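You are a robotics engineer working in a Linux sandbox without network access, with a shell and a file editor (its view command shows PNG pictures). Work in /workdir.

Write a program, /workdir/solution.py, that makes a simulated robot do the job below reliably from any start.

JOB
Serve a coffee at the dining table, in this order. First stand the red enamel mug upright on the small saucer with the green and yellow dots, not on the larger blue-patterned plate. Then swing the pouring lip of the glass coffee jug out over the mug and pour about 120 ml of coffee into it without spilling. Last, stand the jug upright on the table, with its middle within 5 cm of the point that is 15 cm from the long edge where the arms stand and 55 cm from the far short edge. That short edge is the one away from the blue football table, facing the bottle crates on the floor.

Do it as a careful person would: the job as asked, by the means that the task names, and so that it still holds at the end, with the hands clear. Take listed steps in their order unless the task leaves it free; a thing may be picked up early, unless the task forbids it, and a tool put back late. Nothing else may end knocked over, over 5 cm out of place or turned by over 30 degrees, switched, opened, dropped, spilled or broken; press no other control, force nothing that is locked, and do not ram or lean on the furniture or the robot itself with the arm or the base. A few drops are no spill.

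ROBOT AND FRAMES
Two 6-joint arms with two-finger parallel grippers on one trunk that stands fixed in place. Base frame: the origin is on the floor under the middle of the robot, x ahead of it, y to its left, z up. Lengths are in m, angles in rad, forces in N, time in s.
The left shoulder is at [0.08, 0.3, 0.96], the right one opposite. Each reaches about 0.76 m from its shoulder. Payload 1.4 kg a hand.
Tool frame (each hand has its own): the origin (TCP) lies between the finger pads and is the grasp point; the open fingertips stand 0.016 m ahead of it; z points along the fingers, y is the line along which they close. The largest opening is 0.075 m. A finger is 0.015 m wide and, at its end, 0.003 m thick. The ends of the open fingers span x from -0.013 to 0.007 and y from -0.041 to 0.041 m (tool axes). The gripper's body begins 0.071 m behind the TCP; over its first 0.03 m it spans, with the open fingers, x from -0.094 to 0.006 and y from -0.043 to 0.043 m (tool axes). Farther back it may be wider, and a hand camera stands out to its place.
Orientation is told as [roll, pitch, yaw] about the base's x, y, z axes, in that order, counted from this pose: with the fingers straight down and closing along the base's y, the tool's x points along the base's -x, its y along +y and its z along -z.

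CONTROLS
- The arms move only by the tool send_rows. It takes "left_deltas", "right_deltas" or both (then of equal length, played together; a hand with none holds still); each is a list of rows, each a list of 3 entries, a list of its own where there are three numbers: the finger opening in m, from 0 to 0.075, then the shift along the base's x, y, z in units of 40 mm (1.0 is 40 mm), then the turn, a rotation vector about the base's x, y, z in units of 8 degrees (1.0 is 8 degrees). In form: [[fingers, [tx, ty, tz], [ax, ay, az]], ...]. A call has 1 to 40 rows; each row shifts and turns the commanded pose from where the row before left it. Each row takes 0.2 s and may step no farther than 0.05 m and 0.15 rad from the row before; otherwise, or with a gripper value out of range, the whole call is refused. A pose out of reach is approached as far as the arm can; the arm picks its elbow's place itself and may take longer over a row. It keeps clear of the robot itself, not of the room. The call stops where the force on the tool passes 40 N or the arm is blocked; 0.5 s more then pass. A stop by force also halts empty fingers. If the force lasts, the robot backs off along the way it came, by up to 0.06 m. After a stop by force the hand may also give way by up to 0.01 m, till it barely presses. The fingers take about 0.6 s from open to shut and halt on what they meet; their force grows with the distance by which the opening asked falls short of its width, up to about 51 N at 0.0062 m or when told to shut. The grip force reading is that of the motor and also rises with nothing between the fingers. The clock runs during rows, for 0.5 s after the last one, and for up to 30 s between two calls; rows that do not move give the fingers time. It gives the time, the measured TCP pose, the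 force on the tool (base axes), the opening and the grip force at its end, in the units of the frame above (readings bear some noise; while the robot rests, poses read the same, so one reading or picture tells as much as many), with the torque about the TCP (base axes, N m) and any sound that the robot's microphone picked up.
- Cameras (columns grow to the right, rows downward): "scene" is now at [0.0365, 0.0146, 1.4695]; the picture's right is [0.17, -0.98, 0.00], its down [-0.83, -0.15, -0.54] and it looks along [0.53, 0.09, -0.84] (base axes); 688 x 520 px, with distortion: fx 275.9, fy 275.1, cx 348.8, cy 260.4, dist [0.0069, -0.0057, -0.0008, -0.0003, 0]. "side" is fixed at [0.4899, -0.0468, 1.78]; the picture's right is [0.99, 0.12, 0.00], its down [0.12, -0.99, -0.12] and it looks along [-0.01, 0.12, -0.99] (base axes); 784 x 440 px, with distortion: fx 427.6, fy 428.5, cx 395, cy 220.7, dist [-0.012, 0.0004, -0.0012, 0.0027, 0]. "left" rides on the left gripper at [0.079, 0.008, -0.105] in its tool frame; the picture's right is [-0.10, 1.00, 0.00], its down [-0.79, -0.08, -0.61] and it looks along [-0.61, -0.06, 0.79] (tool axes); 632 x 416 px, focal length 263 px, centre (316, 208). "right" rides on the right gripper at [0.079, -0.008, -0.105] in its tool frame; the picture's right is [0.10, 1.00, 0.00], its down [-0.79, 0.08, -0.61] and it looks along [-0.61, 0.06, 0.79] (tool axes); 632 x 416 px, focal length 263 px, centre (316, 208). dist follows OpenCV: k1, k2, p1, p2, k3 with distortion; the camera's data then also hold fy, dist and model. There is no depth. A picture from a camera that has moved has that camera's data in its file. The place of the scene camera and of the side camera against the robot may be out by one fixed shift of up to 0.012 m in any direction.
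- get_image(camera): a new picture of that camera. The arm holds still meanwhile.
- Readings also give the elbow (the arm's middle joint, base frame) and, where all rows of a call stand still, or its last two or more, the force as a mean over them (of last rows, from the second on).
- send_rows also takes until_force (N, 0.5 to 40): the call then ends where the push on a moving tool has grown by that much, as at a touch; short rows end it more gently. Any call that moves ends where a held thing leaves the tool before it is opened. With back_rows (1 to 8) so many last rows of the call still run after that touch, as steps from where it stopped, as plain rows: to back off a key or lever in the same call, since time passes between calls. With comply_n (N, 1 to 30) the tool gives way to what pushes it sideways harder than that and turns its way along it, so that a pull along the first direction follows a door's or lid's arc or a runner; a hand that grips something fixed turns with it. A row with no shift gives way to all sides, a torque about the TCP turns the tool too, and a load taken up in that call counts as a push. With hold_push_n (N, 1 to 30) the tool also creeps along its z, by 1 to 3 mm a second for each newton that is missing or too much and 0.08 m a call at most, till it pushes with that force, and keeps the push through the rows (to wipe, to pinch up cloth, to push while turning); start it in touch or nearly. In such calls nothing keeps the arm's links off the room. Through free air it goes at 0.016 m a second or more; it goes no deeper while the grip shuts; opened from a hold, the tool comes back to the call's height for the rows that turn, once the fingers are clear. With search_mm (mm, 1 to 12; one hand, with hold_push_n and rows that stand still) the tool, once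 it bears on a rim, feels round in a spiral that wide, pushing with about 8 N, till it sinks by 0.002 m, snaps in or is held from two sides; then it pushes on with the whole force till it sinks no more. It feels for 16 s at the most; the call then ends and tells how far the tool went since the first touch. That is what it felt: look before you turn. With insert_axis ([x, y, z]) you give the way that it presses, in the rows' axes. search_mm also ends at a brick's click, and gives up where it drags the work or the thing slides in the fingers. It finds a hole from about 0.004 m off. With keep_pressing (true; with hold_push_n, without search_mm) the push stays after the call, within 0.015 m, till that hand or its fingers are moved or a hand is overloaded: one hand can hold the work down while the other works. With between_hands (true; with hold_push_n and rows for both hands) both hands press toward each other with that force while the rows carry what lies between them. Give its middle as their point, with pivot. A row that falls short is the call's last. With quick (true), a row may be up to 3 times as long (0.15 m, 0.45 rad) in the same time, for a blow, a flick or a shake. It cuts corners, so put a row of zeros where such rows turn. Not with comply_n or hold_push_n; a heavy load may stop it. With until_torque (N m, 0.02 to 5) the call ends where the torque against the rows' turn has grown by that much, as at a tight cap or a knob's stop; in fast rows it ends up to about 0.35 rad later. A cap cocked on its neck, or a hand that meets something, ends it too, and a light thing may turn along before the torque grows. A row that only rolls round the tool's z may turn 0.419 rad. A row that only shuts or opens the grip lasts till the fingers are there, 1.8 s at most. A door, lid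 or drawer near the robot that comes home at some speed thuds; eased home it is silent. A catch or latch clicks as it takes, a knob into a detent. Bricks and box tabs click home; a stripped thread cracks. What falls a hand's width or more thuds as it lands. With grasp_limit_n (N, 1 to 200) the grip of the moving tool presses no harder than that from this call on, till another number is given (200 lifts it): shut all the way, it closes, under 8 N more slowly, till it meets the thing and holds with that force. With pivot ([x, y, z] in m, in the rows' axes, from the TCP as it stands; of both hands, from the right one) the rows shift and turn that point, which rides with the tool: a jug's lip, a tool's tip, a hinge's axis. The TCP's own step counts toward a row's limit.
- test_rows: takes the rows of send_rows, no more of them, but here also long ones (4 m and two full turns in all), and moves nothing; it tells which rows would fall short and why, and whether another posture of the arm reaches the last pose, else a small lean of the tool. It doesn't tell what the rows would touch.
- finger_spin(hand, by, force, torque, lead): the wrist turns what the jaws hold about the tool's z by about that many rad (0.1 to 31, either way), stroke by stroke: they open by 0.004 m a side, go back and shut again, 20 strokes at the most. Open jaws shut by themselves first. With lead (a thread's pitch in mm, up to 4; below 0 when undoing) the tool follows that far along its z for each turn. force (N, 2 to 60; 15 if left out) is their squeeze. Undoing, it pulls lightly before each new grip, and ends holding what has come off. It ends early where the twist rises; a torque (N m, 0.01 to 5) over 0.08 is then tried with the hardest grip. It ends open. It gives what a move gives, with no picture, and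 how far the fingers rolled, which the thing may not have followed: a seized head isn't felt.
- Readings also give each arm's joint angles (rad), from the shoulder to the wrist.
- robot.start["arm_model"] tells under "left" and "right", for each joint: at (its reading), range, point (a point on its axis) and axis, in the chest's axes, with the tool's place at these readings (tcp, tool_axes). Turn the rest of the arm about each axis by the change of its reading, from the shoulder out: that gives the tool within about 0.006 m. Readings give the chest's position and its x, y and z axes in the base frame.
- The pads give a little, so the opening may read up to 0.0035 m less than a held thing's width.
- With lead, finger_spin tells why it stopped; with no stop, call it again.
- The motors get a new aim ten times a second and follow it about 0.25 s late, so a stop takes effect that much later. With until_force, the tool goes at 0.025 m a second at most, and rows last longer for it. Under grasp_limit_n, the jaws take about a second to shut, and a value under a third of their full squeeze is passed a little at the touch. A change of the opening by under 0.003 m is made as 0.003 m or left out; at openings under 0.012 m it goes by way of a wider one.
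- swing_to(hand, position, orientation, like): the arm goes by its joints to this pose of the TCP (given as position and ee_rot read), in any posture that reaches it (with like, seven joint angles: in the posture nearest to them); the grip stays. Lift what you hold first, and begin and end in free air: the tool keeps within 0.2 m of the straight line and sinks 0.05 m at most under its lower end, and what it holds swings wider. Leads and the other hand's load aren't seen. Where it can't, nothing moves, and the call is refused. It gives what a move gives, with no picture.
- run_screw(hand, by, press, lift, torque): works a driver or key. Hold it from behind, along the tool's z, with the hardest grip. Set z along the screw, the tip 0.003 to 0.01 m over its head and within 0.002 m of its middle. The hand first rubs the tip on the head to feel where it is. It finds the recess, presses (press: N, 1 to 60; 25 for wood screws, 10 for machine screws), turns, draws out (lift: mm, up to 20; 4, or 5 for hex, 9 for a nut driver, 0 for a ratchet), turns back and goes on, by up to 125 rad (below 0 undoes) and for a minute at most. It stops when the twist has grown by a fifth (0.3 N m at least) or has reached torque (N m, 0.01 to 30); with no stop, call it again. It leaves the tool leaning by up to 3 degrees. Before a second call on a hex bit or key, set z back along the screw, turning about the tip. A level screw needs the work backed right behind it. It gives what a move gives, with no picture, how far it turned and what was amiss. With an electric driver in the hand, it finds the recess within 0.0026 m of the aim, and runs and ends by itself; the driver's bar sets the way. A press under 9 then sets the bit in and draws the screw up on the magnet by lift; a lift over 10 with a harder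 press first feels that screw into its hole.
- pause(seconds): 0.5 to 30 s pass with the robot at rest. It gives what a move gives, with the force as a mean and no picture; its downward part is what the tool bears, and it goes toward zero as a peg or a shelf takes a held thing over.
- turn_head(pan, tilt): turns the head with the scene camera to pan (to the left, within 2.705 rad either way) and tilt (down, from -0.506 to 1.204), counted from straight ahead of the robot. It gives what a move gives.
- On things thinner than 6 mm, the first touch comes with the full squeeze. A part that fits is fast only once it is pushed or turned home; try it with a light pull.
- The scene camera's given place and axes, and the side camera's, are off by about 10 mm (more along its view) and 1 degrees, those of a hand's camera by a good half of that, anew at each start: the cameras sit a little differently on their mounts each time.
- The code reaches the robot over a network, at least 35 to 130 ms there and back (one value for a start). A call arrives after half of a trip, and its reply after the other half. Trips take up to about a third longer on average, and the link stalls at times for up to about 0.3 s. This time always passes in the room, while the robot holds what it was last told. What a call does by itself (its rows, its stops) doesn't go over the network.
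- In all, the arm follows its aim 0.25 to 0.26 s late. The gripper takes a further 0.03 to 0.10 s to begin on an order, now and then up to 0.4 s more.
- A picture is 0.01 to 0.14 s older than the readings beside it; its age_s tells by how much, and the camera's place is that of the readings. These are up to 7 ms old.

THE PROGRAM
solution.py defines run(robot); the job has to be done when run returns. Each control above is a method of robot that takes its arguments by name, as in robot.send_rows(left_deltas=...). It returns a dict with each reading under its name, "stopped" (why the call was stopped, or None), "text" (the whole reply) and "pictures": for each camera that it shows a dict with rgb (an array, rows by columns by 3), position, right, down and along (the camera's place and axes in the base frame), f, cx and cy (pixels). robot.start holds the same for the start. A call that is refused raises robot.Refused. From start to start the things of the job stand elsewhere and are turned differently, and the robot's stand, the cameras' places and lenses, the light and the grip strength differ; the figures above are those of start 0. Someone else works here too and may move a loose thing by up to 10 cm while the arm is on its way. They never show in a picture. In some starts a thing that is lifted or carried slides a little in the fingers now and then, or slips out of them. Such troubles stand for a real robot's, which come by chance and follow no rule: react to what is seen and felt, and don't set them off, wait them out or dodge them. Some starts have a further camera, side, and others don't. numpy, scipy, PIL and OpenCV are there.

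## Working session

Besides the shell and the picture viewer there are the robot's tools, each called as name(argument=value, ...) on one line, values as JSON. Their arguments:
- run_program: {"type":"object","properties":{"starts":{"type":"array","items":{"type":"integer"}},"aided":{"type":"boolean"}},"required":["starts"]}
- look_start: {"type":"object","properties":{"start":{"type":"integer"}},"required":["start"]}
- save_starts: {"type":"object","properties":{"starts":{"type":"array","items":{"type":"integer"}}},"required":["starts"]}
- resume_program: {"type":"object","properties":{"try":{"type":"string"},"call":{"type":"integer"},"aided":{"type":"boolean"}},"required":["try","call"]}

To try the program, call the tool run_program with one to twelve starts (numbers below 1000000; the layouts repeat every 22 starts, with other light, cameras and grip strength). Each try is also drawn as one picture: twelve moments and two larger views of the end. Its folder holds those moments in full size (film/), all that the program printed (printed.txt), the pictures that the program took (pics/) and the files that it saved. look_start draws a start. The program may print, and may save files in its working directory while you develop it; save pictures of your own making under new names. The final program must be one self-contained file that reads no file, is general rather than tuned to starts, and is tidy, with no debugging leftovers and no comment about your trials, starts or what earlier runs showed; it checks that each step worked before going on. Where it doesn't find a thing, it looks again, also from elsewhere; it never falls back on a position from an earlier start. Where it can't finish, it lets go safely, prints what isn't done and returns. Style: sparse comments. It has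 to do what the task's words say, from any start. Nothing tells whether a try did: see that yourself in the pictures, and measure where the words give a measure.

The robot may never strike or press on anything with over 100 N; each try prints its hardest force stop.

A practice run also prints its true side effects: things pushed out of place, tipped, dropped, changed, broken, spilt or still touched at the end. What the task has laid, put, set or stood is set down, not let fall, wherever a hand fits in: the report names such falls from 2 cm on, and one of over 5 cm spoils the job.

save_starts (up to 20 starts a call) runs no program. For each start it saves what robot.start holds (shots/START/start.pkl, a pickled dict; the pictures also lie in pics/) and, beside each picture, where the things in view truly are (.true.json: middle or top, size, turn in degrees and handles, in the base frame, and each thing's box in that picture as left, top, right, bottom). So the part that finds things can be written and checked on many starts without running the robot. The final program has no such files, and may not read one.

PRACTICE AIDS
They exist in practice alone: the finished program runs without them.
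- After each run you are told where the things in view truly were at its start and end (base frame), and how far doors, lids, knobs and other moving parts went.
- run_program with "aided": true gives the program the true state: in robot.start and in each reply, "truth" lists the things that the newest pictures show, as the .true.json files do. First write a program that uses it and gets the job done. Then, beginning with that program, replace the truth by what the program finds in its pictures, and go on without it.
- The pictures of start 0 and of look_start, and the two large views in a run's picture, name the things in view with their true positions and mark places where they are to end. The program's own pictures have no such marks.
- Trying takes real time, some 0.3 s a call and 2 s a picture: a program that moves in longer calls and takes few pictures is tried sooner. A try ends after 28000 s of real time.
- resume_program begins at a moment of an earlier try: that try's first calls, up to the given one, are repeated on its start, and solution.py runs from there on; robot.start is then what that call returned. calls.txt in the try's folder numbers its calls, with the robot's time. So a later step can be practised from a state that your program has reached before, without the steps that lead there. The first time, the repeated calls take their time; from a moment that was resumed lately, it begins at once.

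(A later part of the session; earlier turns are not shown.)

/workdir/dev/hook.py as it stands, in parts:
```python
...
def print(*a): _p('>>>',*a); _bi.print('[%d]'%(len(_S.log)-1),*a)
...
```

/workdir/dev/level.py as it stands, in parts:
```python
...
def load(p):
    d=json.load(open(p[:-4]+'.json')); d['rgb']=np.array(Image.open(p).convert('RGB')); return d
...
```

run_program(starts=[192,193,194,195,196,197,198,199,200,201,202,203], aided=true)

```text
start 192: the program ran to its end; ended at 225 s after 117 calls; force stops 0; side effects: none; picture: runs/098_start192/film.png
truly, at the start (base frame, m): enamel mug middle [0.551, 0.201, 0.799], turned 127.0 degrees; painted saucer middle [0.559, -0.03, 0.772], turned 180.0 degrees; coffee jug middle [0.592, -0.32, 0.812], turned -178.0 degrees; dining table top [0.9, -0.15, 0.76], turned 0.0 degrees; four-six domino middle [0.623, -0.525, 0.765], turned 146.0 degrees; blue-rimmed glass middle [0.725, 0.47, 0.818], turned 10.0 degrees; six-six domino middle [0.702, -0.514, 0.765], turned -169.0 degrees; blank-one domino middle [0.628, -0.606, 0.765], turned -111.0 degrees; one-three domino middle [0.71, -0.598, 0.765], turned 95.0 degrees
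truly, at the end (base frame, m): enamel mug middle [0.539, -0.033, 0.807], turned 165.0 degrees; painted saucer middle [0.559, -0.03, 0.772], turned 180.0 degrees; coffee jug middle [0.62, -0.324, 0.812], turned -77.0 degrees; dining table top [0.9, -0.15, 0.76], turned 0.0 degrees
[117] END cpu 40 ml [0, 88] 121

start 193: the program ran to its end; ended at 196 s after 101 calls; force stops 0; side effects: none; picture: runs/098_start193/film.png
truly, at the start (base frame, m): enamel mug middle [0.6, 0.158, 0.799], turned -132.0 degrees; painted saucer middle [0.527, -0.032, 0.772], turned -119.0 degrees; coffee jug middle [0.501, -0.272, 0.812], turned 103.0 degrees; dining table top [0.85, -0.2, 0.76], turned 0.0 degrees; blue-rimmed glass middle [0.675, 0.42, 0.818], turned 10.0 degrees; four-six domino middle [0.573, -0.575, 0.765], turned 146.0 degrees; six-six domino middle [0.652, -0.564, 0.765], turned -169.0 degrees; green chilli sauce bottle middle [0.747, 0.13, 0.837], turned -90.0 degrees; palm basket middle [0.747, -0.1, 0.796], turned 0.0 degrees; tostada middle [0.747, -0.1, 0.783], turned 180.0 degrees; tostada middle [0.747, -0.1, 0.779], turned 0.0 degrees; tostada middle [0.747, -0.1, 0.775], turned 36.0 degrees; tostada middle [0.747, -0.1, 0.771], turned -144.0 degrees; blank-one domino middle [0.578, -0.656, 0.765], turned -111.0 degrees; blank-two domino middle [0.735, -0.568, 0.765], turned 143.0 degrees
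truly, at the end (base frame, m): enamel mug middle [0.509, -0.043, 0.807], turned -166.0 degrees; painted saucer middle [0.527, -0.032, 0.772], turned -119.0 degrees; coffee jug middle [0.576, -0.374, 0.812], turned -79.0 degrees; four-six domino middle [0.573, -0.575, 0.765], turned 146.0 degrees
[101] END cpu 32 ml [0, 85] 127

start 194: the program ran to its end; ended at 198 s after 98 calls; force stops 0; side effects: none; picture: runs/098_start194/film.png
truly, at the start (base frame, m): enamel mug middle [0.639, 0.245, 0.799], turned -7.0 degrees; painted saucer middle [0.532, -0.026, 0.772], turned -122.0 degrees; coffee jug middle [0.517, -0.297, 0.812], turned -99.0 degrees; dining table top [0.85, -0.15, 0.76], turned 0.0 degrees; four-six domino middle [0.573, -0.525, 0.765], turned 146.0 degrees; blue-rimmed glass middle [0.675, 0.47, 0.818], turned 10.0 degrees; six-six domino middle [0.652, -0.514, 0.765], turned -169.0 degrees; blank-one domino middle [0.578, -0.606, 0.765], turned -111.0 degrees; one-three domino middle [0.66, -0.598, 0.765], turned 95.0 degrees; green chilli sauce bottle middle [0.791, 0.18, 0.837], turned -90.0 degrees; blank-two domino middle [0.735, -0.518, 0.765], turned 143.0 degrees; one-two domino middle [0.586, -0.686, 0.765], turned 72.0 degrees
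truly, at the end (base frame, m): enamel mug middle [0.541, -0.034, 0.807], turned -6.0 degrees; painted saucer middle [0.532, -0.026, 0.772], turned -122.0 degrees; coffee jug middle [0.588, -0.327, 0.812], turned 9.0 degrees; four-six domino middle [0.573, -0.525, 0.765], turned 146.0 degrees; blank-one domino middle [0.578, -0.606, 0.765], turned -111.0 degrees
[98] END cpu 32 ml [0, 63] 125

start 195: the program ran to its end; ended at 244 s after 119 calls; force stops 0; side effects: none; picture: runs/098_start195/film.png
truly, at the start (base frame, m): enamel mug middle [0.585, 0.147, 0.799], turned -97.0 degrees; painted saucer middle [0.459, -0.161, 0.772], turned -123.0 degrees; coffee jug middle [0.57, -0.466, 0.812], turned -3.0 degrees; dining table top [0.8, -0.35, 0.76], turned 0.0 degrees; blue-rimmed glass middle [0.625, 0.27, 0.818], turned 10.0 degrees; palm basket middle [0.8, -0.195, 0.796], turned 0.0 degrees; tostada middle [0.8, -0.195, 0.783], turned -180.0 degrees
truly, at the end (base frame, m): enamel mug middle [0.44, -0.168, 0.807], turned -177.0 degrees; painted saucer middle [0.459, -0.161, 0.772], turned -123.0 degrees; coffee jug middle [0.528, -0.531, 0.812], turned -21.0 degrees; dining table top [0.8, -0.35, 0.76], turned 0.0 degrees; four-six domino middle [0.523, -0.725, 0.765], turned 146.0 degrees
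[58] the load has slipped in the right hand
[119] END cpu 36 ml [0, 78] 119

start 196: the program ran to its end; ended at 215 s after 109 calls; force stops 0; side effects: none; picture: runs/098_start196/film.png
truly, at the start (base frame, m): enamel mug middle [0.522, -0.006, 0.799], turned -1.0 degrees; painted saucer middle [0.486, -0.161, 0.772], turned 69.0 degrees; coffee jug middle [0.467, -0.447, 0.812], turned 173.0 degrees; dining table top [0.8, -0.2, 0.76], turned 0.0 degrees; blue-rimmed glass middle [0.625, 0.42, 0.818], turned 10.0 degrees; four-six domino middle [0.523, -0.575, 0.765], turned 146.0 degrees; six-six domino middle [0.602, -0.564, 0.765], turned -169.0 degrees; blank-one domino middle [0.528, -0.656, 0.765], turned -111.0 degrees; blank-two domino middle [0.685, -0.568, 0.765], turned 143.0 degrees; citronella candle middle [0.8, 0.25, 0.802], turned 0.0 degrees; palm basket middle [0.8, -0.239, 0.796], turned 0.0 degrees; tostada middle [0.8, -0.239, 0.783], turned -180.0 degrees; tostada middle [0.8, -0.239, 0.779], turned 0.0 degrees; tostada middle [0.8, -0.239, 0.771], turned -144.0 degrees; one-three domino middle [0.61, -0.648, 0.765], turned 95.0 degrees
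truly, at the end (base frame, m): enamel mug middle [0.497, -0.157, 0.807], turned -11.0 degrees; painted saucer middle [0.486, -0.161, 0.772], turned 69.0 degrees; coffee jug middle [0.529, -0.373, 0.812], turned 0.0 degrees; dining table top [0.8, -0.2, 0.76], turned 0.0 degrees; four-six domino middle [0.523, -0.575, 0.765], turned 146.0 degrees; blank-one domino middle [0.528, -0.656, 0.765], turned -111.0 degrees
[19] the mug is not where it was expected
[109] END cpu 41 ml [0, 72] 114

start 197: the program ran to its end; ended at 338 s after 176 calls; force stops 0; side effects: none; picture: runs/098_start197/film.png
truly, at the start (base frame, m): enamel mug middle [0.607, 0.286, 0.799], turned -71.0 degrees; painted saucer middle [0.546, 0.055, 0.772], turned -82.0 degrees; coffee jug middle [0.594, -0.184, 0.812], turned -28.0 degrees; dining table top [0.9, -0.05, 0.76], turned 0.0 degrees; blank-one domino middle [0.628, -0.506, 0.765], turned -111.0 degrees; six-six domino middle [0.702, -0.414, 0.765], turned -169.0 degrees; one-two domino middle [0.636, -0.586, 0.765], turned 72.0 degrees; green chilli sauce bottle middle [0.808, 0.28, 0.837], turned -90.0 degrees; blank-two domino middle [0.785, -0.418, 0.765], turned 143.0 degrees; blue-rimmed glass middle [0.725, 0.57, 0.818], turned 10.0 degrees; two-five domino middle [0.713, -0.583, 0.765], turned 116.0 degrees; two-six domino middle [0.625, -0.668, 0.765], turned 58.0 degrees
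truly, at the end (base frame, m): enamel mug middle [0.555, 0.049, 0.807], turned -8.0 degrees; painted saucer middle [0.546, 0.055, 0.772], turned -82.0 degrees; coffee jug middle [0.614, -0.218, 0.812], turned -78.0 degrees; dining table top [0.9, -0.05, 0.76], turned 0.0 degrees
[15] the mug has been moved
[69] the jug has been moved
[74] the jug has been moved
[152] the right arm stopped: stopped in row 13 (right hand): the held thing left the tool; the commanded pose is now the measured one
[176] END cpu 59 ml [0, 76] 126

start 198: the program ran to its end; ended at 146 s after 76 calls; force stops 0; side effects: none; picture: runs/098_start198/film.png
truly, at the start (base frame, m): enamel mug middle [0.479, 0.267, 0.799], turned -42.0 degrees; painted saucer middle [0.509, 0.034, 0.772], turned -30.0 degrees; coffee jug middle [0.663, -0.167, 0.812], turned -56.0 degrees; dining table top [0.813, 0.177, 0.76], turned 45.0 degrees; green chilli sauce bottle middle [0.558, 0.388, 0.837], turned -45.0 degrees; citronella candle middle [0.495, 0.495, 0.802], turned 45.0 degrees; blue-rimmed glass middle [0.251, 0.491, 0.818], turned 55.0 degrees; palm basket middle [0.721, 0.226, 0.796], turned 45.0 degrees; tostada middle [0.721, 0.225, 0.783], turned -135.0 degrees; tostada middle [0.72, 0.225, 0.779], turned 45.0 degrees; tostada middle [0.721, 0.225, 0.775], turned 81.0 degrees; tostada middle [0.72, 0.226, 0.771], turned -99.0 degrees
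truly, at the end (base frame, m): enamel mug middle [0.518, 0.038, 0.807], turned 43.0 degrees; painted saucer middle [0.509, 0.034, 0.772], turned -30.0 degrees; coffee jug middle [0.733, -0.147, 0.812], turned -22.0 degrees; dining table top [0.813, 0.177, 0.76], turned 45.0 degrees; blue-rimmed glass middle [0.251, 0.491, 0.818], turned 55.0 degrees; citronella candle middle [0.495, 0.495, 0.802], turned 45.0 degrees; green chilli sauce bottle middle [0.558, 0.388, 0.837], turned -45.0 degrees; blue-rimmed glass middle [0.499, 0.739, 0.818], turned -136.0 degrees
[76] END cpu 26 ml [0, 71] 126

start 199: the program ran to its end; ended at 414 s after 218 calls; force stops 0; side effects: none; picture: runs/098_start199/film.png
truly, at the start (base frame, m): enamel mug middle [0.534, 0.272, 0.799], turned 64.0 degrees; painted saucer middle [0.551, 0.085, 0.772], turned -96.0 degrees; coffee jug middle [0.558, -0.121, 0.812], turned -1.0 degrees; dining table top [0.9, -0.05, 0.76], turned 0.0 degrees; blank-one domino middle [0.628, -0.506, 0.765], turned -111.0 degrees; six-six domino middle [0.702, -0.414, 0.765], turned -169.0 degrees; one-three domino middle [0.71, -0.498, 0.765], turned 95.0 degrees; green chilli sauce bottle middle [0.781, 0.28, 0.837], turned -90.0 degrees; one-two domino middle [0.636, -0.586, 0.765], turned 72.0 degrees; blank-two domino middle [0.785, -0.418, 0.765], turned 143.0 degrees; blue-rimmed glass middle [0.725, 0.57, 0.818], turned 10.0 degrees; two-five domino middle [0.713, -0.583, 0.765], turned 116.0 degrees
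truly, at the end (base frame, m): enamel mug middle [0.567, 0.076, 0.807], turned -3.0 degrees; painted saucer middle [0.551, 0.085, 0.772], turned -96.0 degrees; coffee jug middle [0.638, -0.232, 0.812], turned 35.0 degrees; dining table top [0.9, -0.05, 0.76], turned 0.0 degrees
[102] the jug has been moved
[218] END cpu 69 ml [0, 74] 120

start 200: the program ran to its end; ended at 277 s after 175 calls; force stops 0; side effects: coffee maker jug tipped; spilled 344 ml or g; domino was pushed out of place; coffee maker jug was dropped, not set down; something was spilt; picture: runs/098_start200/film.png
truly, at the start (base frame, m): enamel mug middle [0.516, 0.253, 0.799], turned -177.0 degrees; painted saucer middle [0.576, -0.089, 0.772], turned -133.0 degrees; coffee jug middle [0.666, -0.274, 0.812], turned -89.0 degrees; dining table top [0.85, -0.15, 0.76], turned 0.0 degrees; four-six domino middle [0.573, -0.525, 0.765], turned 146.0 degrees; blue-rimmed glass middle [0.675, 0.47, 0.818], turned 10.0 degrees; six-six domino middle [0.652, -0.514, 0.765], turned -169.0 degrees; blank-one domino middle [0.578, -0.606, 0.765], turned -111.0 degrees; one-three domino middle [0.66, -0.598, 0.765], turned 95.0 degrees
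truly, at the end (base frame, m): enamel mug middle [0.558, -0.094, 0.807], turned 179.0 degrees; painted saucer middle [0.576, -0.089, 0.772], turned -133.0 degrees; coffee jug middle [0.637, -0.561, 0.805], turned -178.0 degrees; dining table top [0.85, -0.15, 0.76], turned 0.0 degrees; blank-one domino middle [0.565, -0.62, 0.765], turned -113.0 degrees
[85] the jug is not where it was expected
[95] the jug is not to be seen on the table
[105] the jug is not to be seen on the table
[115] the jug is not to be seen on the table
[125] the jug is not to be seen on the table
[135] the jug is not to be seen on the table
[145] the jug is not to be seen on the table
[155] the jug is not to be seen on the table
[165] the jug is not to be seen on the table
[175] the jug is not to be seen on the table
[175] Not done: the coffee is not poured
[175] Not done: the jug is not in its place
[175] END cpu 64 ml [] 3

start 201: the program ran to its end; ended at 227 s after 118 calls; force stops 0; side effects: none; picture: runs/098_start201/film.png
truly, at the start (base frame, m): enamel mug middle [0.653, 0.267, 0.799], turned 140.0 degrees; painted saucer middle [0.543, -0.04, 0.772], turned 166.0 degrees; coffee jug middle [0.5, -0.261, 0.812], turned -151.0 degrees; dining table top [0.85, -0.15, 0.76], turned 0.0 degrees; four-six domino middle [0.573, -0.525, 0.765], turned 146.0 degrees; blue-rimmed glass middle [0.675, 0.47, 0.818], turned 10.0 degrees; six-six domino middle [0.652, -0.514, 0.765], turned -169.0 degrees; blank-one domino middle [0.578, -0.606, 0.765], turned -111.0 degrees; one-three domino middle [0.66, -0.598, 0.765], turned 95.0 degrees; blank-two domino middle [0.735, -0.518, 0.765], turned 143.0 degrees; one-two domino middle [0.586, -0.686, 0.765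], turned 72.0 degrees
truly, at the end (base frame, m): enamel mug middle [0.523, -0.047, 0.807], turned 174.0 degrees; painted saucer middle [0.543, -0.04, 0.772], turned 167.0 degrees; coffee jug middle [0.569, -0.32, 0.812], turned -79.0 degrees; dining table top [0.85, -0.15, 0.76], turned 0.0 degrees; four-six domino middle [0.573, -0.525, 0.765], turned 146.0 degrees; blank-one domino middle [0.578, -0.606, 0.765], turned -111.0 degrees
[118] END cpu 37 ml [0, 69] 131

start 202: the program ran to its end; ended at 205 s after 97 calls; force stops 0; side effects: none; picture: runs/098_start202/film.png
truly, at the start (base frame, m): enamel mug middle [0.631, 0.414, 0.799], turned -62.0 degrees; painted saucer middle [0.533, 0.186, 0.772], turned -159.0 degrees; coffee jug middle [0.682, -0.104, 0.812], turned 77.0 degrees; dining table top [0.85, 0.0, 0.76], turned 0.0 degrees; four-six domino middle [0.573, -0.375, 0.765], turned 146.0 degrees; blank-one domino middle [0.578, -0.456, 0.765], turned -111.0 degrees; six-six domino middle [0.652, -0.364, 0.765], turned -169.0 degrees; one-three domino middle [0.66, -0.448, 0.765], turned 95.0 degrees; one-two domino middle [0.586, -0.536, 0.765], turned 72.0 degrees; blank-two domino middle [0.735, -0.368, 0.765], turned 143.0 degrees; two-five domino middle [0.663, -0.533, 0.765], turned 116.0 degrees; two-six domino middle [0.575, -0.618, 0.765], turned 58.0 degrees; three-four domino middle [0.736, -0.45, 0.765], turned 100.0 degrees; blue-rimmed glass middle [0.675, 0.62, 0.818], turned 10.0 degrees; blank-three domino middle [0.735, -0.527, 0.765], turned 155.0 degrees; three-three domino middle [0.814, -0.367, 0.765], turned 149.0 degrees
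truly, at the end (base frame, m): enamel mug middle [0.547, 0.175, 0.807], turned -4.0 degrees; painted saucer middle [0.533, 0.186, 0.772], turned -159.0 degrees; coffee jug middle [0.577, -0.15, 0.812], turned -146.0 degrees; dining table top [0.85, 0.0, 0.76], turned 0.0 degrees; blank-one domino middle [0.578, -0.456, 0.765], turned -111.0 degrees; four-six domino middle [0.573, -0.375, 0.765], turned 146.0 degrees; one-two domino middle [0.586, -0.536, 0.765], turned 72.0 degrees; two-six domino middle [0.575, -0.618, 0.765], turned 58.0 degrees
[97] END cpu 33 ml [0, 72] 123

start 203: the program ran to its end; ended at 210 s after 111 calls; force stops 0; side effects: none; picture: runs/098_start203/film.png
truly, at the start (base frame, m): enamel mug middle [0.539, 0.303, 0.799], turned -49.0 degrees; painted saucer middle [0.556, 0.112, 0.772], turned -117.0 degrees; coffee jug middle [0.627, -0.161, 0.812], turned 55.0 degrees; dining table top [0.9, -0.05, 0.76], turned 0.0 degrees; four-six domino middle [0.623, -0.425, 0.765], turned 146.0 degrees; blank-one domino middle [0.628, -0.506, 0.765], turned -111.0 degrees; six-six domino middle [0.702, -0.414, 0.765], turned -169.0 degrees; one-three domino middle [0.71, -0.498, 0.765], turned 95.0 degrees; green chilli sauce bottle middle [0.777, 0.28, 0.837], turned -90.0 degrees; one-two domino middle [0.636, -0.586, 0.765], turned 72.0 degrees; blank-two domino middle [0.785, -0.418, 0.765], turned 143.0 degrees; blue-rimmed glass middle [0.725, 0.57, 0.818], turned 10.0 degrees; two-five domino middle [0.713, -0.583, 0.765], turned 116.0 degrees; two-six domino middle [0.625, -0.668, 0.765], turned 58.0 degrees
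truly, at the end (base frame, m): enamel mug middle [0.567, 0.105, 0.807], turned -11.0 degrees; painted saucer middle [0.556, 0.112, 0.772], turned -117.0 degrees; coffee jug middle [0.614, -0.227, 0.812], turned -78.0 degrees; dining table top [0.9, -0.05, 0.76], turned 0.0 degrees
[111] END cpu 36 ml [0, 62] 115
```

```bash
cd /workdir && awk '/plan /{p=1} p' runs/098_start200/trace.txt | grep -v "not to be seen" | cut -c1-200 | tail -26; echo; grep -B4 -A2 "jug has been moved" runs/098_start197/trace.txt runs/098_start199/trace.txt -h | cut -c1-200; ls runs/098_start200/pics | grep png | sed -n 26,36p | tr '\n' ' '; cat dev/show.py | head -20
```

```text
[42 64s] shift jug right cost 2.0 dip 41 head -1 -> (0.645 -0.371 0.760 y10 t0) True
[44 72s]   see jug q0.51 [ -2 -17  20] y-1 t4.4
[48 77s]   see jug q0.52 [-6 -3 -1] y3 t3.5
[51 80s]   see jug q0.61 [-1 -1 -2] y1 t3.6
[54 82s]   see jug q0.63 [4 0 0] y-3 t4.8
[56 84s]   see jug q0.56 [-5  1  0] y7 t5.6
[56 84s] took jug right w 0.0067 off [3 3 2] [-0.  1. -3.] offset [ -9 -20  17]
[59 94s] carried right w 0.0386 err [ 3  1 -6] [-0.  0. -0.] gap 6 F [5.1, -1.8, 0.1]
[61 98s] survey mug(0.591 -0.075 0.768 y-180 t0) saucer(0.585 -0.068 0.760 y0 t0) jug(0.646 -0.369 0.760 y19 t0) goal [ 0.595 -0.294] depth 49.4
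[61 98s] plan right cost 5.1 az 54 dip 7
[63 106s]   see jug q0.55 [-21 -16  17] y-4 t6.9
[66 112s]   see jug q0.61 [ 1 -5  5] y0 t7.9
[70 116s]   see jug q0.51 [0 2 2] y1 t8.8
[74 119s]   see jug q0.49 [ 0 -4  0] y-1 t8.1
[76 121s]   see jug q0.44 [0 3 0] y1 t8.7
[76 121s] took jug right w 0.0151 off [2 2 0] [-0. -1. -1.] offset [-21 -20  24]
[77 128s] carried right w 0.0165 err [ 5  2 22] [ 5. -5. -0.] gap 42 F [3.4, 1.8, -7.5]
[80 138s]   see mug q0.74 [ -7 -26   7] y0 t2.4
[80 138s]   ml 2.5
[80 138s]   see saucer q0.58 [ 3 15 16] y0 t0.3 [-10 -41  -9]
[80 138s]   see FAIL jug q0.27
[85 164s] carried right w 0.0478 err [ 2 -3 27] [ 0. -5. -4.] gap 28 F [2.9, -0.8, 7.3]
[85 164s] >>> the jug is not where it was expected
[175 277s] >>> Not done: the coffee is not poured
[175 277s] >>> Not done: the jug is not in its place
[175 277s] >>> END cpu 64 ml [] 3

[65 106s] carried right w 0.0393 err [ 3  2 -6] [-0.  0. -0.] gap 7 F [3.9, 1.3, -0.6]
[67 110s] survey mug(0.566 0.071 0.768 y-6 t0) saucer(0.566 0.076 0.760 y0 t0) jug(0.617 -0.060 0.760 y123 t0) goal [ 0.655 -0.197] depth 47.8
[67 110s] plan right cost 5.2 az 60 dip 0
[69 119s]   see jug q0.49 [-49 -14  10] y3 t5.0
[69 119s] >>> the jug has been moved
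[72 128s] survey mug(0.566 0.071 0.768 y-6 t0) saucer(0.566 0.076 0.760 y0 t0) jug(0.617 -0.059 0.760 y123 t0) goal [ 0.655 -0.197] depth 47.9
[72 128s] plan right cost 5.4 az 60 dip 0
[74 137s]   see jug q0.49 [-50 -26  11] y10 t3.8
[74 137s] >>> the jug has been moved
[77 147s] survey mug(0.566 0.071 0.768 y-6 t0) saucer(0.566 0.076 0.760 y0 t0) jug(0.617 -0.058 0.760 y123 t0) goal [ 0.655 -0.197] depth 47.4
[77 147s] plan right cost 5.7 az 60 dip 0
--
[98 167s] carried right w 0.039 err [ 2  2 -6] [ 0.  0. -0.] gap 6 F [5.6, 0.1, -0.9]
[100 171s] survey mug(0.584 0.085 0.768 y-3 t0) saucer(0.577 0.093 0.760 y-3 t0) jug(0.678 -0.253 0.760 y27 t0) goal [ 0.66  -0.212] depth 49.6
[100 171s] plan right cost 7.7 az 60 dip 0
[102 180s]   see jug q0.54 [-45  -4   4] y-3 t1.7
[102 180s] >>> the jug has been moved
[105 189s] survey mug(0.584 0.085 0.768 y-3 t0) saucer(0.577 0.093 0.760 y-3 t0) jug(0.678 -0.254 0.760 y27 t0) goal [ 0.66  -0.212] depth 49.1
[105 189s] plan left cost 9.6 az -54 dip 7
074_scene.png 077_right.png 080_right.png 085_right.png 089_right.png 092_right.png 098_left.png 108_scene.png 110_scene.png 112_scene.png 114_scene.png import sys,pickle; import numpy as np
from PIL import Image, ImageDraw
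out=[]
for a in sys.argv[1:]:
    if a.startswith('runs'): L=pickle.load(open(a+'/log.pkl','rb')); name=a[5:]
    else:
        cam,P=list(L[int(a)][1]['pictures'].items())[0]
        im=Image.fromarray(np.uint8(P['rgb'])); out.append((im.rotate(180) if cam in('left','right') else im,name+' '+a))
cols=1 if len(out)==1 else 2 if len(out) in(2,4) else 3 if len(out)<10 else 4
w=int(min(695,1500/cols)); h=max(int(im.height*w/im.width) for im,_ in out)
M=Image.new('RGB',(w*cols,h*((len(out)+cols-1)//cols)))
for i,(im,t) in enumerate(out):
    im=im.resize((w,int(im.height*w/im.width)),Image.BICUBIC); ImageDraw.Draw(im).text((3,3),t,fill=(255,255,0)); M.paste(im,(w*(i%cols),h*(i//cols)))
M.save('v/a.png')
```

```bash
cd /workdir && python dev/show.py runs/098_start200 76 80 87 && python - <<'EOF'
import pickle
L=pickle.load(open('/workdir/runs/098_start200/log.pkl','rb'))
for i in range(74,88):
    k,d=L[i]; a=d['args']
    print(i,k,'%.0f'%d.get('time',0),{x:(len(y) if 'deltas' in x else y) for x,y in a.items()},d.get('right_width'),d.get('right_position'),[(t['centre'],t['yaw'],t['tilt']) for t in d.get('truth',[]) or [] if t['name']=='coffee jug'],[v for x,v in d.items() if 'sound' in x or 'hear' in x])
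EOF
```

```text
74 pic 0 {'camera': 'right'} None None [([0.608, -0.4, 0.812], -72.0, 0)] []
75 send_rows 121 {'right_deltas': 4} 0.0151 [0.55, -0.4334, 0.8642] [([0.608, -0.4, 0.813], -71.0, 0)] []
76 pic 0 {'camera': 'right'} None None [([0.608, -0.4, 0.813], -71.0, 0)] []
77 send_rows 128 {'right_deltas': 28} 0.0165 [0.5086, -0.2122, 1.0303] [([0.529, -0.199, 0.937], -57.0, 72)] []
78 send_rows 134 {'left_deltas': 27} 0.0165 [0.5085, -0.2122, 1.0305] [([0.529, -0.199, 0.937], -57.0, 72)] []
79 send_rows 138 {'right_deltas': 13} 0.0165 [0.5082, -0.2158, 1.054] [([0.512, -0.238, 0.966], -52.0, 99)] []
80 pic 0 {'camera': 'left'} None None [([0.512, -0.238, 0.966], -52.0, 99)] []
81 send_rows 147 {'right_deltas': 15} 0.0165 [0.5081, -0.2105, 1.0529] [([0.538, -0.194, 0.963], -57.0, 66)] []
82 send_rows 153 {'left_deltas': 27} 0.0165 [0.508, -0.2107, 1.0524] [([0.538, -0.194, 0.962], -57.0, 66)] []
83 send_rows 160 {'right_deltas': 29} 0.0165 [0.5663, -0.4028, 0.9243] [([0.593, -0.403, 0.848], -107.0, 75)] []
84 send_rows 161 {'right_deltas': 4} 0.0476 [0.5576, -0.4065, 0.9065] [([0.602, -0.405, 0.845], -109.0, 78)] []
85 send_rows 164 {'right_deltas': 8} 0.0478 [0.5217, -0.3303, 0.8999] [([0.57, -0.355, 0.848], -130.0, 50)] []
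86 send_rows 169 {'right_deltas': 22} 0.0748 [0.2118, -0.4723, 0.9725] [([0.637, -0.561, 0.805], -178.0, 97)] ['thud']
87 pic 0 {'camera': 'scene'} None None [([0.637, -0.561, 0.805], -178.0, 97)] []
```

View /workdir/v/a.png

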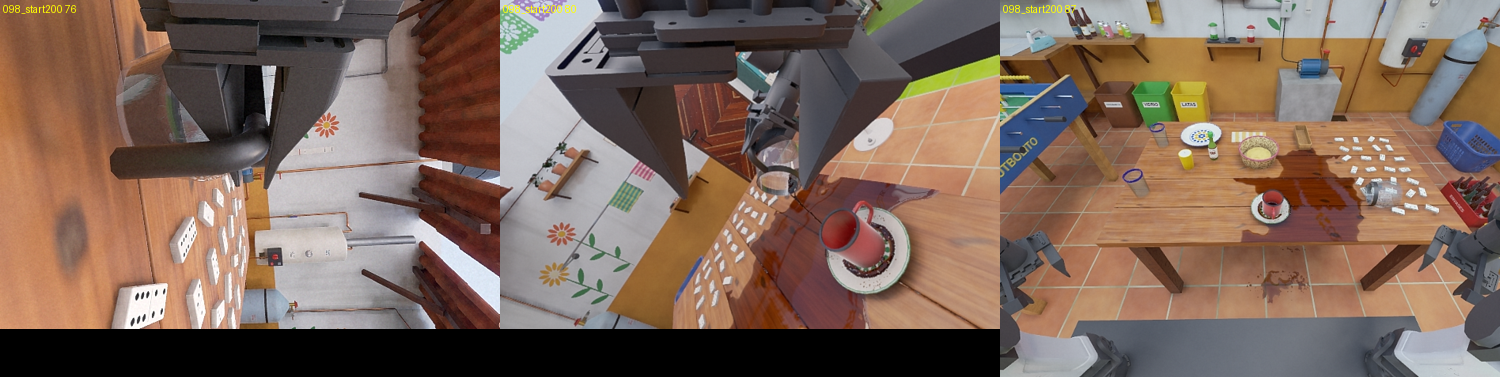

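```bash
cd /workdir && ./mk && wc -l solution.py && awk 'length>120' solution.py | wc -l && python -c "import ast;ast.parse(open('solution.py').read())" && ls src && wc -l src/*
```

```text
1624 solution.py
0
a_math.py
b_view.py
c_things.py
d_rig.py
e_plan.py
f_job.py
  223 src/a_math.py
  228 src/b_view.py
  286 src/c_things.py
  179 src/d_rig.py
  313 src/e_plan.py
  395 src/f_job.py
 1624 total
```

```bash
cd /workdir && cat src/a_math.py src/b_view.py
```

```text
"""Serve a coffee: mug onto the saucer, 120 ml into the mug, jug to its place.

The arms' readings are degrees off, so every grasp is steered by outlines of the things,
fitted in the hand cameras. The amount is read from the coffee's level in the mug.
"""
import re
from collections import namedtuple

import cv2
import numpy as np
from numpy import cos, pi, radians as rad, sin
from scipy.ndimage import binary_opening, distance_transform_edt, map_coordinates
from scipy.spatial.transform import Rotation

X, Y, Z = np.eye(3)
SIDE = {"left": 1, "right": -1}
OPEN = 0.075


class Trouble(Exception):
    """A step that cannot be finished."""


class Slip(Trouble):
    """A load has moved in the fingers, which says nothing against the arm's pose."""


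# ---------------------------------------------------------------- geometry

def dot(a, b):
    return np.einsum("...i,...i->...", a, b)


def norm(v):
    return np.sqrt(dot(v, v))


def unit(v):
    return np.asarray(v, float) / np.maximum(norm(v), 1e-12)[..., None]


def along(axis, amount):
    return np.asarray(amount, float)[..., None] * axis


def turn(axis, angle=1.0):
    vector = along(np.asarray(axis), angle)
    return Rotation.from_rotvec(vector.reshape(-1, 3)).as_matrix().reshape(vector.shape + (3,))


def turn_vector(matrix):
    return Rotation.from_matrix(np.array(matrix)).as_rotvec()


def wrap(angle):
    return (angle + pi) % (2 * pi) - pi


def heading(v):
    return np.arctan2(v[..., 1], v[..., 0])


def level(angle):
    return along(X, cos(angle)) + along(Y, sin(angle))


def between(a, b):
    """The shortest turn that takes direction a to direction b."""
    axis = np.cross(a, b)
    return turn(unit(axis), np.arctan2(norm(axis), a @ b))


def soft(value, low, high):
    return np.clip((value - low) / (high - low), 0, 1)


def combinations(*choices):
    return [grid.ravel() for grid in np.meshgrid(*choices, indexing="ij")]


class Pose:
    """A place with axes, or an array of them."""

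    def __init__(self, p=(0, 0, 0), R=np.eye(3)):
        shape = np.broadcast_shapes(np.shape(p)[:-1], R.shape[:-2])
        self.p, self.R = np.zeros(shape + (3,)) + p, np.broadcast_to(R, shape + (3, 3))

    def __call__(self, points):
        return np.einsum("...ij,...j->...i", self.R, points) + self.p

    def __matmul__(self, other):
        return Pose(self(other.p), self.R @ other.R)

    def __add__(self, shift):
        return Pose(self.p + shift, self.R)

    def __getitem__(self, index):
        return Pose(self.p[index], self.R[index])

    @property
    def inverse(self):
        return Pose(R=self.R.swapaxes(-1, -2)) @ Pose(-self.p)

    @property
    def up(self):
        return self.R[..., 2]

    @property
    def yaw(self):
        return heading(self.R[..., 0])

    @property
    def tilt(self):
        return np.arccos(np.clip(self.up[..., 2], -1, 1))

    def turned(self, matrix, about):
        return Pose(about, matrix) @ Pose(self.p - about, self.R)

    def back(self, distance):
        return self + along(self.up, -distance)

    def place(self, balls):
        """Balls (x, y, z, radius) that ride with the pose."""
        centres = balls[:, :3] @ self.R.swapaxes(-1, -2) + self.p[..., None, :]
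        return np.concatenate([centres, np.broadcast_to(balls[:, 3:], centres.shape[:-1] + (1,))], -1)


def upright(p, yaw=0.0):
    return Pose(p, turn(Z, yaw))


def gap(these, those):
    """The least distance between two sets of balls."""
    apart = norm(these[..., :, None, :3] - those[..., None, :, :3])
    return (apart - these[..., :, None, 3] - those[..., None, :, 3]).min((-1, -2))


# ---------------------------------------------------------------- the arms' reach, bulk and sag

FINGERS_DOWN = np.diag([-1.0, 1.0, -1.0])
JOINT_LOW = np.array([-2.58, -1.53, 0.04, -1.53, 0.04, -2.05])
JOINT_HIGH = np.array([3.01, 2.05, 3.05, 1.53, 3.10, 2.05])
STIFFNESS = np.array([80, 80, 80, 13, 13, 13])
SHOULDER = np.array([0.06, -0.3, 0.96])
UPPER_ARM, FOREARM, WRIST = 0.264, 0.2522, 0.074
HAND = np.array([0.044, 0, 0.1663])
HAND_BALLS = np.array([[0, 0, 0, 0.02], [-0.02, 0, -0.04, 0.035], [-0.044, 0, -0.085, 0.06],
                       [-0.044, 0, -0.13, 0.045], [0.04, 0, -0.11, 0.03], [0.079, 0, -0.105, 0.03]])
# Place along the links (0 shoulder, 1 elbow, 2 and 3 wrist joints) and radius.
ARM_BALLS = np.array([[3, 0.05], [2, 0.05], [1.67, 0.045], [1.33, 0.055], [1, 0.07], [0.65, 0.055], [0.3, 0.055]])

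Load = namedtuple("Load", "weight middle")
NO_LOAD = Load(0.0, 0 * Z)


def pointing(yaw, dip, roll=0.0):
    """Tool axes with the fingers along a heading and dipped below the level."""
    return turn(Z, yaw) @ turn(Y, dip - pi / 2) @ FINGERS_DOWN @ turn(Z, roll)


def bearing(hand, p):
    return heading(p - SHOULDER * [1, -SIDE[hand], 1])


def as_right(hand, pose):
    """Mirrors a pose of the left arm into one of the right arm, and back."""
    mirror = np.array([1.0, -SIDE[hand], 1.0])
    return Pose(pose.p * mirror, pose.R * np.outer(mirror, mirror))


def joints_for(hand, pose):
    """The joint angles at a tool pose, and how much farther the arm could stretch."""
    pose = as_right(hand, pose)
    wrist = pose(-HAND) - SHOULDER
    swing = heading(wrist)
    out, across = level(swing), level(swing + pi / 2)
    pitch = np.arctan2(dot(pose.up, out), pose.up[..., 2]) % (2 * pi)
    bend = -np.arcsin(np.clip(dot(pose.up, across), -1, 1))
    hinge = along(out, cos(pitch)) - along(Z, sin(pitch))
    roll = np.arctan2(-dot(pose.R[..., 1], hinge), dot(pose.R[..., 0], hinge))
    r, h = dot(wrist, out) - 0.02 - WRIST * sin(pitch), wrist[..., 2] - WRIST * cos(pitch)
    span = np.hypot(r, h)
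    elbow = np.arccos(np.clip((span ** 2 - UPPER_ARM ** 2 - FOREARM ** 2) / (2 * UPPER_ARM * FOREARM), -1, 1))
    lift = np.arctan2(r, h) - np.arctan2(FOREARM * sin(elbow), UPPER_ARM + FOREARM * cos(elbow))
    angles = [swing, lift, elbow + 0.24, pitch - lift - elbow - 0.24, bend + pi / 2, roll]
    return np.stack(angles, -1), UPPER_ARM + FOREARM - span


def chain(hand, angles):
    """The tool's pose at these joint angles, with a point and the axis of each joint."""
    swing, lift, elbow, wrist, bend, roll = np.moveaxis(angles, -1, 0)
    out, across = level(swing), level(swing + pi / 2)
    points = [SHOULDER + 0 * out, SHOULDER + 0.02 * out]
    for length, pitch in ((UPPER_ARM, lift), (FOREARM, lift + elbow - 0.24), (WRIST, lift + elbow + wrist)):
        points.append(points[-1] + length * (along(out, sin(pitch)) + along(Z, cos(pitch))))
    flange = turn(Z, swing) @ turn(Y, pitch)
    tool = Pose(points[-1], flange @ turn(X, bend - pi / 2) @ turn(Z, roll)) @ Pose(HAND)
    axes, mirror = [Z + 0 * out, across, across, across, flange[..., 0], tool.up], [1, -SIDE[hand], 1]
    return as_right(hand, tool), np.stack(points + points[-1:], -2) * mirror, np.stack(axes, -2) * mirror


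def arm_balls(hand, pose):
    points = chain(hand, joints_for(hand, pose)[0])[1][..., 1:5, :]
    centres = (1 - abs(ARM_BALLS[:, :1] - np.arange(4))).clip(0) @ points
    radii = np.broadcast_to(ARM_BALLS[:, 1:], centres.shape[:-1] + (1,))
    return np.concatenate([pose.place(HAND_BALLS), np.concatenate([centres, radii], -1)], -2)


def braced(hand, pose, load):
    """The pose to command so that the soft joints come to rest at `pose` under a load."""
    if not load.weight:
        return pose
    angles = joints_for(hand, pose)[0]
    tool, points, axes = chain(hand, angles)
    levers = np.cross(axes, tool(load.middle)[..., None, :] - points)[..., 2]
    return chain(hand, angles - SIDE[hand] * load.weight * levers / STIFFNESS)[0] @ tool.inverse @ pose


def slack(hand, pose, load=NO_LOAD):
    """How far the arm stays from its joint limits and its full stretch; below 0 is out of reach."""
    angles, spare = joints_for(hand, pose)
    least = np.minimum(np.minimum(angles - JOINT_LOW, JOINT_HIGH - angles).min(-1), 6 * spare)
    return np.minimum(least, slack(hand, braced(hand, pose, load))) if load.weight else least

# ---------------------------------------------------------------- pictures and outlines

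class View:
    """A picture with its camera's pose; `covered` marks what the camera's own hand hides."""

    def __init__(self, picture):
        self.focal = np.array([picture["f"], picture.get("fy", picture["f"])])
        self.centre = np.array([picture["cx"], picture["cy"]])
        rgb = np.ascontiguousarray(picture["rgb"])
        if picture.get("dist") is not None:
            lens = np.array([[self.focal[0], 0, self.centre[0]], [0, self.focal[1], self.centre[1]], Z])
            rgb = cv2.undistort(rgb, lens, np.asarray(picture["dist"], float))
        self.rgb = cv2.GaussianBlur(rgb.astype(np.float32), (0, 0), 0.6)
        axes = np.array([picture["right"], picture["down"], picture["along"]]).T
        self.pose = Pose(picture["position"], turn(turn_vector(axes)))
        self.covered = np.ones(rgb.shape[:2], np.uint8)
        self.covered[3:-3, 3:-3] = 0

    def project(self, points):
        q = (points - self.pose.p) @ self.pose.R
        return q[..., :2] / np.maximum(q[..., 2:], 0.01) * self.focal + self.centre

    def ray(self, pixels):
        q = (np.asarray(pixels) - self.centre) / self.focal
        return q @ self.pose.R[:, :2].T + self.pose.up

    def colours(self, pixels, image=None):
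        grid = pixels.reshape(len(pixels), -1, 2).astype(np.float32)
        image = self.rgb if image is None else image
        found = cv2.remap(image, grid, None, cv2.INTER_LINEAR, borderMode=cv2.BORDER_REPLICATE)
        return found.reshape(pixels.shape[:-1] + image.shape[2:])

    def shows(self, pixels):
        u, v = np.moveaxis(np.clip(np.rint(pixels), 0, np.array(self.covered.shape[::-1]) - 1).astype(int), -1, 0)
        return self.covered[v, u] == 0

    def cover(self, points):
        hull = cv2.convexHull(np.clip(self.project(points), -3000, 3000).astype(np.int32))
        cv2.fillConvexPoly(self.covered, hull, 1)
        cv2.polylines(self.covered, [hull], True, 1, 5)

    def cover_balls(self, balls):
        for centre, radius in zip(balls[:, :3], balls[:, 3]):
            if dot(centre - self.pose.p, self.pose.up) > radius:
                facing = between(Z, centre - self.pose.p)
                self.cover(centre + ring(radius, 0, 12) @ facing.T)


# An outline is an array of samples: point, tangent, inward direction, and the colour
# weights under which the inside is the brighter side.
DARK = (-1.0, 0.0, 0.0)
BLACK = (-0.17, -0.17, -0.17)
RED = (0.3, -1.0, 0.0)
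COOL = (-0.6, 0.2, 0.7)
GREY = (-1.0, 0.0, 0.8)
DIM = (-0.4, -0.4, -0.4)


def shade(rgb, tints):
    """Brightness under these weights. Black has to be colourless as well as dark."""
    return dot(rgb, tints) - 0.6 * np.ptp(rgb, axis=-1) * (tints == BLACK).all(-1)


def stroke(points, tangents, inward, tint):
    return np.stack(np.broadcast_arrays(points, tangents, inward, np.array(tint)), 1)


def line(a, b, count):
    a, b = np.array(a, float), np.array(b, float)
    return a + (np.arange(count)[:, None] + 0.5) / count * (b - a), np.tile(unit(b - a), (count, 1))


def arc(radius, z, middle, half, count):
    angles = middle + half * (2 * (np.arange(count) + 0.5) / count - 1)
    return radius * level(angles) + z * Z, level(angles + pi / 2)


def ring(radius, z, count=8):
    return arc(radius, z, 0, pi, count)[0]


def hoop(radius, z, middle, half, count, side, tint):
    """An arc of the edge of a level surface, which lies outside it (side 1) or inside it (side -1)."""
    points, tangents = arc(radius, z, middle, half, count)
    return stroke(points, tangents, side * np.cross(tangents, Z), tint)


def tube(axis, tangents, radius, eye, tint):
    """Both flanks of a rod as seen from the eye."""
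    sight = eye - axis
    square = sight - tangents * (sight * tangents).sum(1)[:, None]
    k = np.minimum(radius / norm(square), 0.9)[:, None]
    across, toward = unit(np.cross(tangents, square)), unit(square)
    radius = np.reshape(radius, (-1, 1))
    flanks = [s * across * np.sqrt(1 - k * k) + toward * k for s in (1, -1)]
    return np.vstack([stroke(axis + radius * out, tangents, -out, tint) for out in flanks])


Trace = namedtuple("Trace", "points pixels normals tints")


def trace(view, outline, pose):
    """The visible samples of an outline in the picture, with their outward normals."""
    samples = outline(pose.inverse(view.pose.p))
    points = pose(samples[:, 0])
    pixels = view.project(points)
    onward, inward = (view.project(points + 1e-4 * samples[:, i] @ pose.R.T) - pixels for i in (1, 2))
    normals = unit(onward[:, ::-1] * [1, -1])
    normals *= -np.sign((normals * inward).sum(1))[:, None]
    keep = view.shows(pixels)
    return Trace(samples[keep, 0], pixels[keep], normals[keep], samples[keep, 3])


def find_edges(view, seen, reach):
    """For each sample, the best edge along its normal, and how far to trust it."""
    steps = np.arange(-reach - 1.5, reach + 1.6, 0.5)
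    spots = seen.pixels[:, None] + steps[:, None] * seen.normals[:, None]
    aside = seen.normals[:, None, ::-1] * [1, -1]
    rgb = sum(view.colours(spots + s * aside) for s in (-1.2, 0, 1.2)) / 3
    value = shade(rgb, seen.tints[:, None]) / (rgb.mean((1, 2))[:, None] + 25)
    drop, steps = value[:, :-4] - value[:, 4:], steps[2:-2]
    peak = (drop[:, 1:-1] >= drop[:, :-2]) & (drop[:, 1:-1] > drop[:, 2:])
    merit = peak * np.minimum(drop[:, 1:-1], 0.3) * np.exp(-0.4 * (steps[1:-1] / reach) ** 2)
    best, row = merit.argmax(1) + 1, np.arange(len(drop))
    a, b, c = (drop[row, best + i] for i in (-1, 0, 1))
    offset = steps[best] + 0.25 * np.clip((a - c) / np.minimum(a - 2 * b + c, -1e-6), -1, 1)
    return seen.pixels + offset[:, None] * seen.normals, np.clip((merit.max(1) - 0.03) / 0.08, 0, 1)


Fit = namedtuple("Fit", "pose quality")
NO_FIT = Fit(None, 0.0)
CENTRE = 0.06 * Z


def refine(views, outline, guess, spread, reaches=(6, 4, 3, 2, 2), pivot=CENTRE, prior=None):
    """Pull an outline onto the pictures' edges; spread bounds the shift and the turn about the pivot."""
    pose, prior, stiff = guess, prior or guess, 1 / np.asarray(spread) ** 2
    for reach in reaches:
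        traces = [(view, trace(view, outline, pose)) for view in views]
        found = [(view, seen, *find_edges(view, seen, reach)) for view, seen in traces if len(seen.points) > 11]
        if not found:
            return NO_FIT
        for _ in range(4):
            rows, misses, middle = [], [], pose(pivot)
            for view, seen, edges, _ in found:
                points = pose(seen.points)
                q = view.pose.inverse(points)
                scaled = seen.normals * view.focal / q[:, 2:]
                slope = np.c_[scaled, -(scaled * q[:, :2]).sum(1) / q[:, 2]] @ view.pose.R.T
                rows.append(np.c_[slope, np.cross(points - middle, slope)])
                misses.append(((edges - view.project(points)) * seen.normals).sum(1))
            rows, miss, trust = np.vstack(rows), np.concatenate(misses), np.concatenate([f[3] for f in found])
            weight = trust / (1 + (miss / (0.3 * reach)) ** 2)
            drift = np.r_[middle - prior(pivot), turn_vector(pose.R @ prior.R.T)]
            step = np.linalg.solve((rows.T * weight) @ rows + np.diag(stiff), rows.T @ (weight * miss) - stiff * drift)
            pose = pose.turned(turn(step[3:]), middle) + step[:3]
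    return Fit(pose, float((trust * np.exp(-0.5 * (miss / 0.9) ** 2)).sum() / (len(miss) + 8)))


def sweep(view, outline, guess, window, ranges, count, pivot=CENTRE):
    """The likeliest poses near a guess, by sliding its outline over the picture at several ranges."""
    pad, tries = window + 6, []
    image = cv2.copyMakeBorder(cv2.GaussianBlur(view.rgb, (0, 0), 1.0), *[pad] * 4, cv2.BORDER_REPLICATE)
    image /= cv2.blur(image.mean(2), (15, 15))[..., None] + 25
    planes, sight = {}, guess(pivot) - view.pose.p
    for extra in ranges:
        pose = guess + extra * unit(sight)
        seen = trace(view, outline, pose)
        if len(seen.points) < 12:
            continue
        score = np.zeros((2 * window + 1,) * 2, np.float32)
        for pixel, normal, tint in zip(seen.pixels, seen.normals, map(tuple, seen.tints)):
            if tint not in planes:
                planes[tint] = shade(image, np.array(tint))
            inner, outer = (planes[tint][v:v + len(score), u:u + len(score)]
                            for u, v in np.rint(pixel + 6 + np.outer([-2, 2], normal)).astype(int))
            score += np.clip(inner - outer, -0.1, 0.25)
        for v, u in np.argwhere((score == cv2.dilate(score, np.ones((7, 7)))) & (score > 0.6 * score.max())):
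            aim = view.ray(view.project(pose(pivot)) + [u - window, v - window])
            moved = pose.turned(between(sight, aim), view.pose.p)
            tries.append((score[v, u] / (len(seen.points) + 8), moved))
    return [pose for _, pose in sorted(tries, key=lambda t: -t[0])[:count]]


def best_of(fits):
    return max(fits, key=lambda fit: fit.quality, default=NO_FIT)


# ---------------------------------------------------------------- the hand in its own camera

def finger_outline(width):
    edges = [((0.0068, 0.0032, 0.0126), (0.0072, 0.0074, -0.0126), 8, -Y),
             ((0.0072, 0.0074, -0.0126), (0.0075, 0.0144, -0.03), 6, -Y),
             ((0.0068, 0.0008, 0.0146), (0.0068, 0.0012, 0.0146), 2, -Z),
             ((0.0048, 0, 0.0146), (-0.0061, 0, 0.0137), 3, Y),
             ((-0.0061, 0, 0.0137), (-0.039, 0.0014, -0.025), 12, Y)]
    one = np.vstack([stroke(*line(a, b, count), inward, DARK) for a, b, count, inward in edges])
    one[:, 0, 1] += width / 2
    both = np.vstack([one, one * [1, -1, 1]])
    return lambda eye: both


def hand_solids(width):
    """Convex pieces of the gripper, in the tool frame."""
    finger = np.array([[0.007, 0, 0.015], [-0.007, 0, 0.015], [0.007, 0.003, 0.015], [0.008, 0, -0.06],
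                       [0.008, 0.028, -0.055], [-0.07, 0, -0.06], [-0.07, 0.028, -0.06]]) + width / 2 * Y
    rail = [[x, y, z] for x in (0.006, -0.09) for y in (-0.07, 0.07) for z in (-0.058, -0.09)]
    return finger, finger * [1, -1, 1], np.array(rail)


def camera_mount(hand):
    right = unit([-0.0977 * SIDE[hand], 0.9952, 0])
    down = unit(np.cross([-0.609, -0.0598 * SIDE[hand], 0.791], right))
    return Pose([0.0793, 0.0078 * SIDE[hand], -0.1044], np.array([right, down, np.cross(right, down)]).T)


def fit_mount(hand, pictures):
    """The camera's true pose on the hand, from pictures of the open fingers."""
    views, outline, stated = [View(picture) for picture in pictures], finger_outline(OPEN), camera_mount(hand)
    for view in views:
        view.pose = stated
    starts = [Pose(pose.p) for view in views
              for pose in sweep(view, outline, Pose(), 45, np.arange(-0.033, 0.034, 0.003), 3, pivot=0 * Z)]
    spread = [0.01] * 3 + [0.007] * 3
    fit = best_of([refine(views, outline, start, spread, pivot=0 * Z, prior=Pose()) for start in starts])
    return Fit(fit.pose and fit.pose.inverse @ stated, fit.quality)
```

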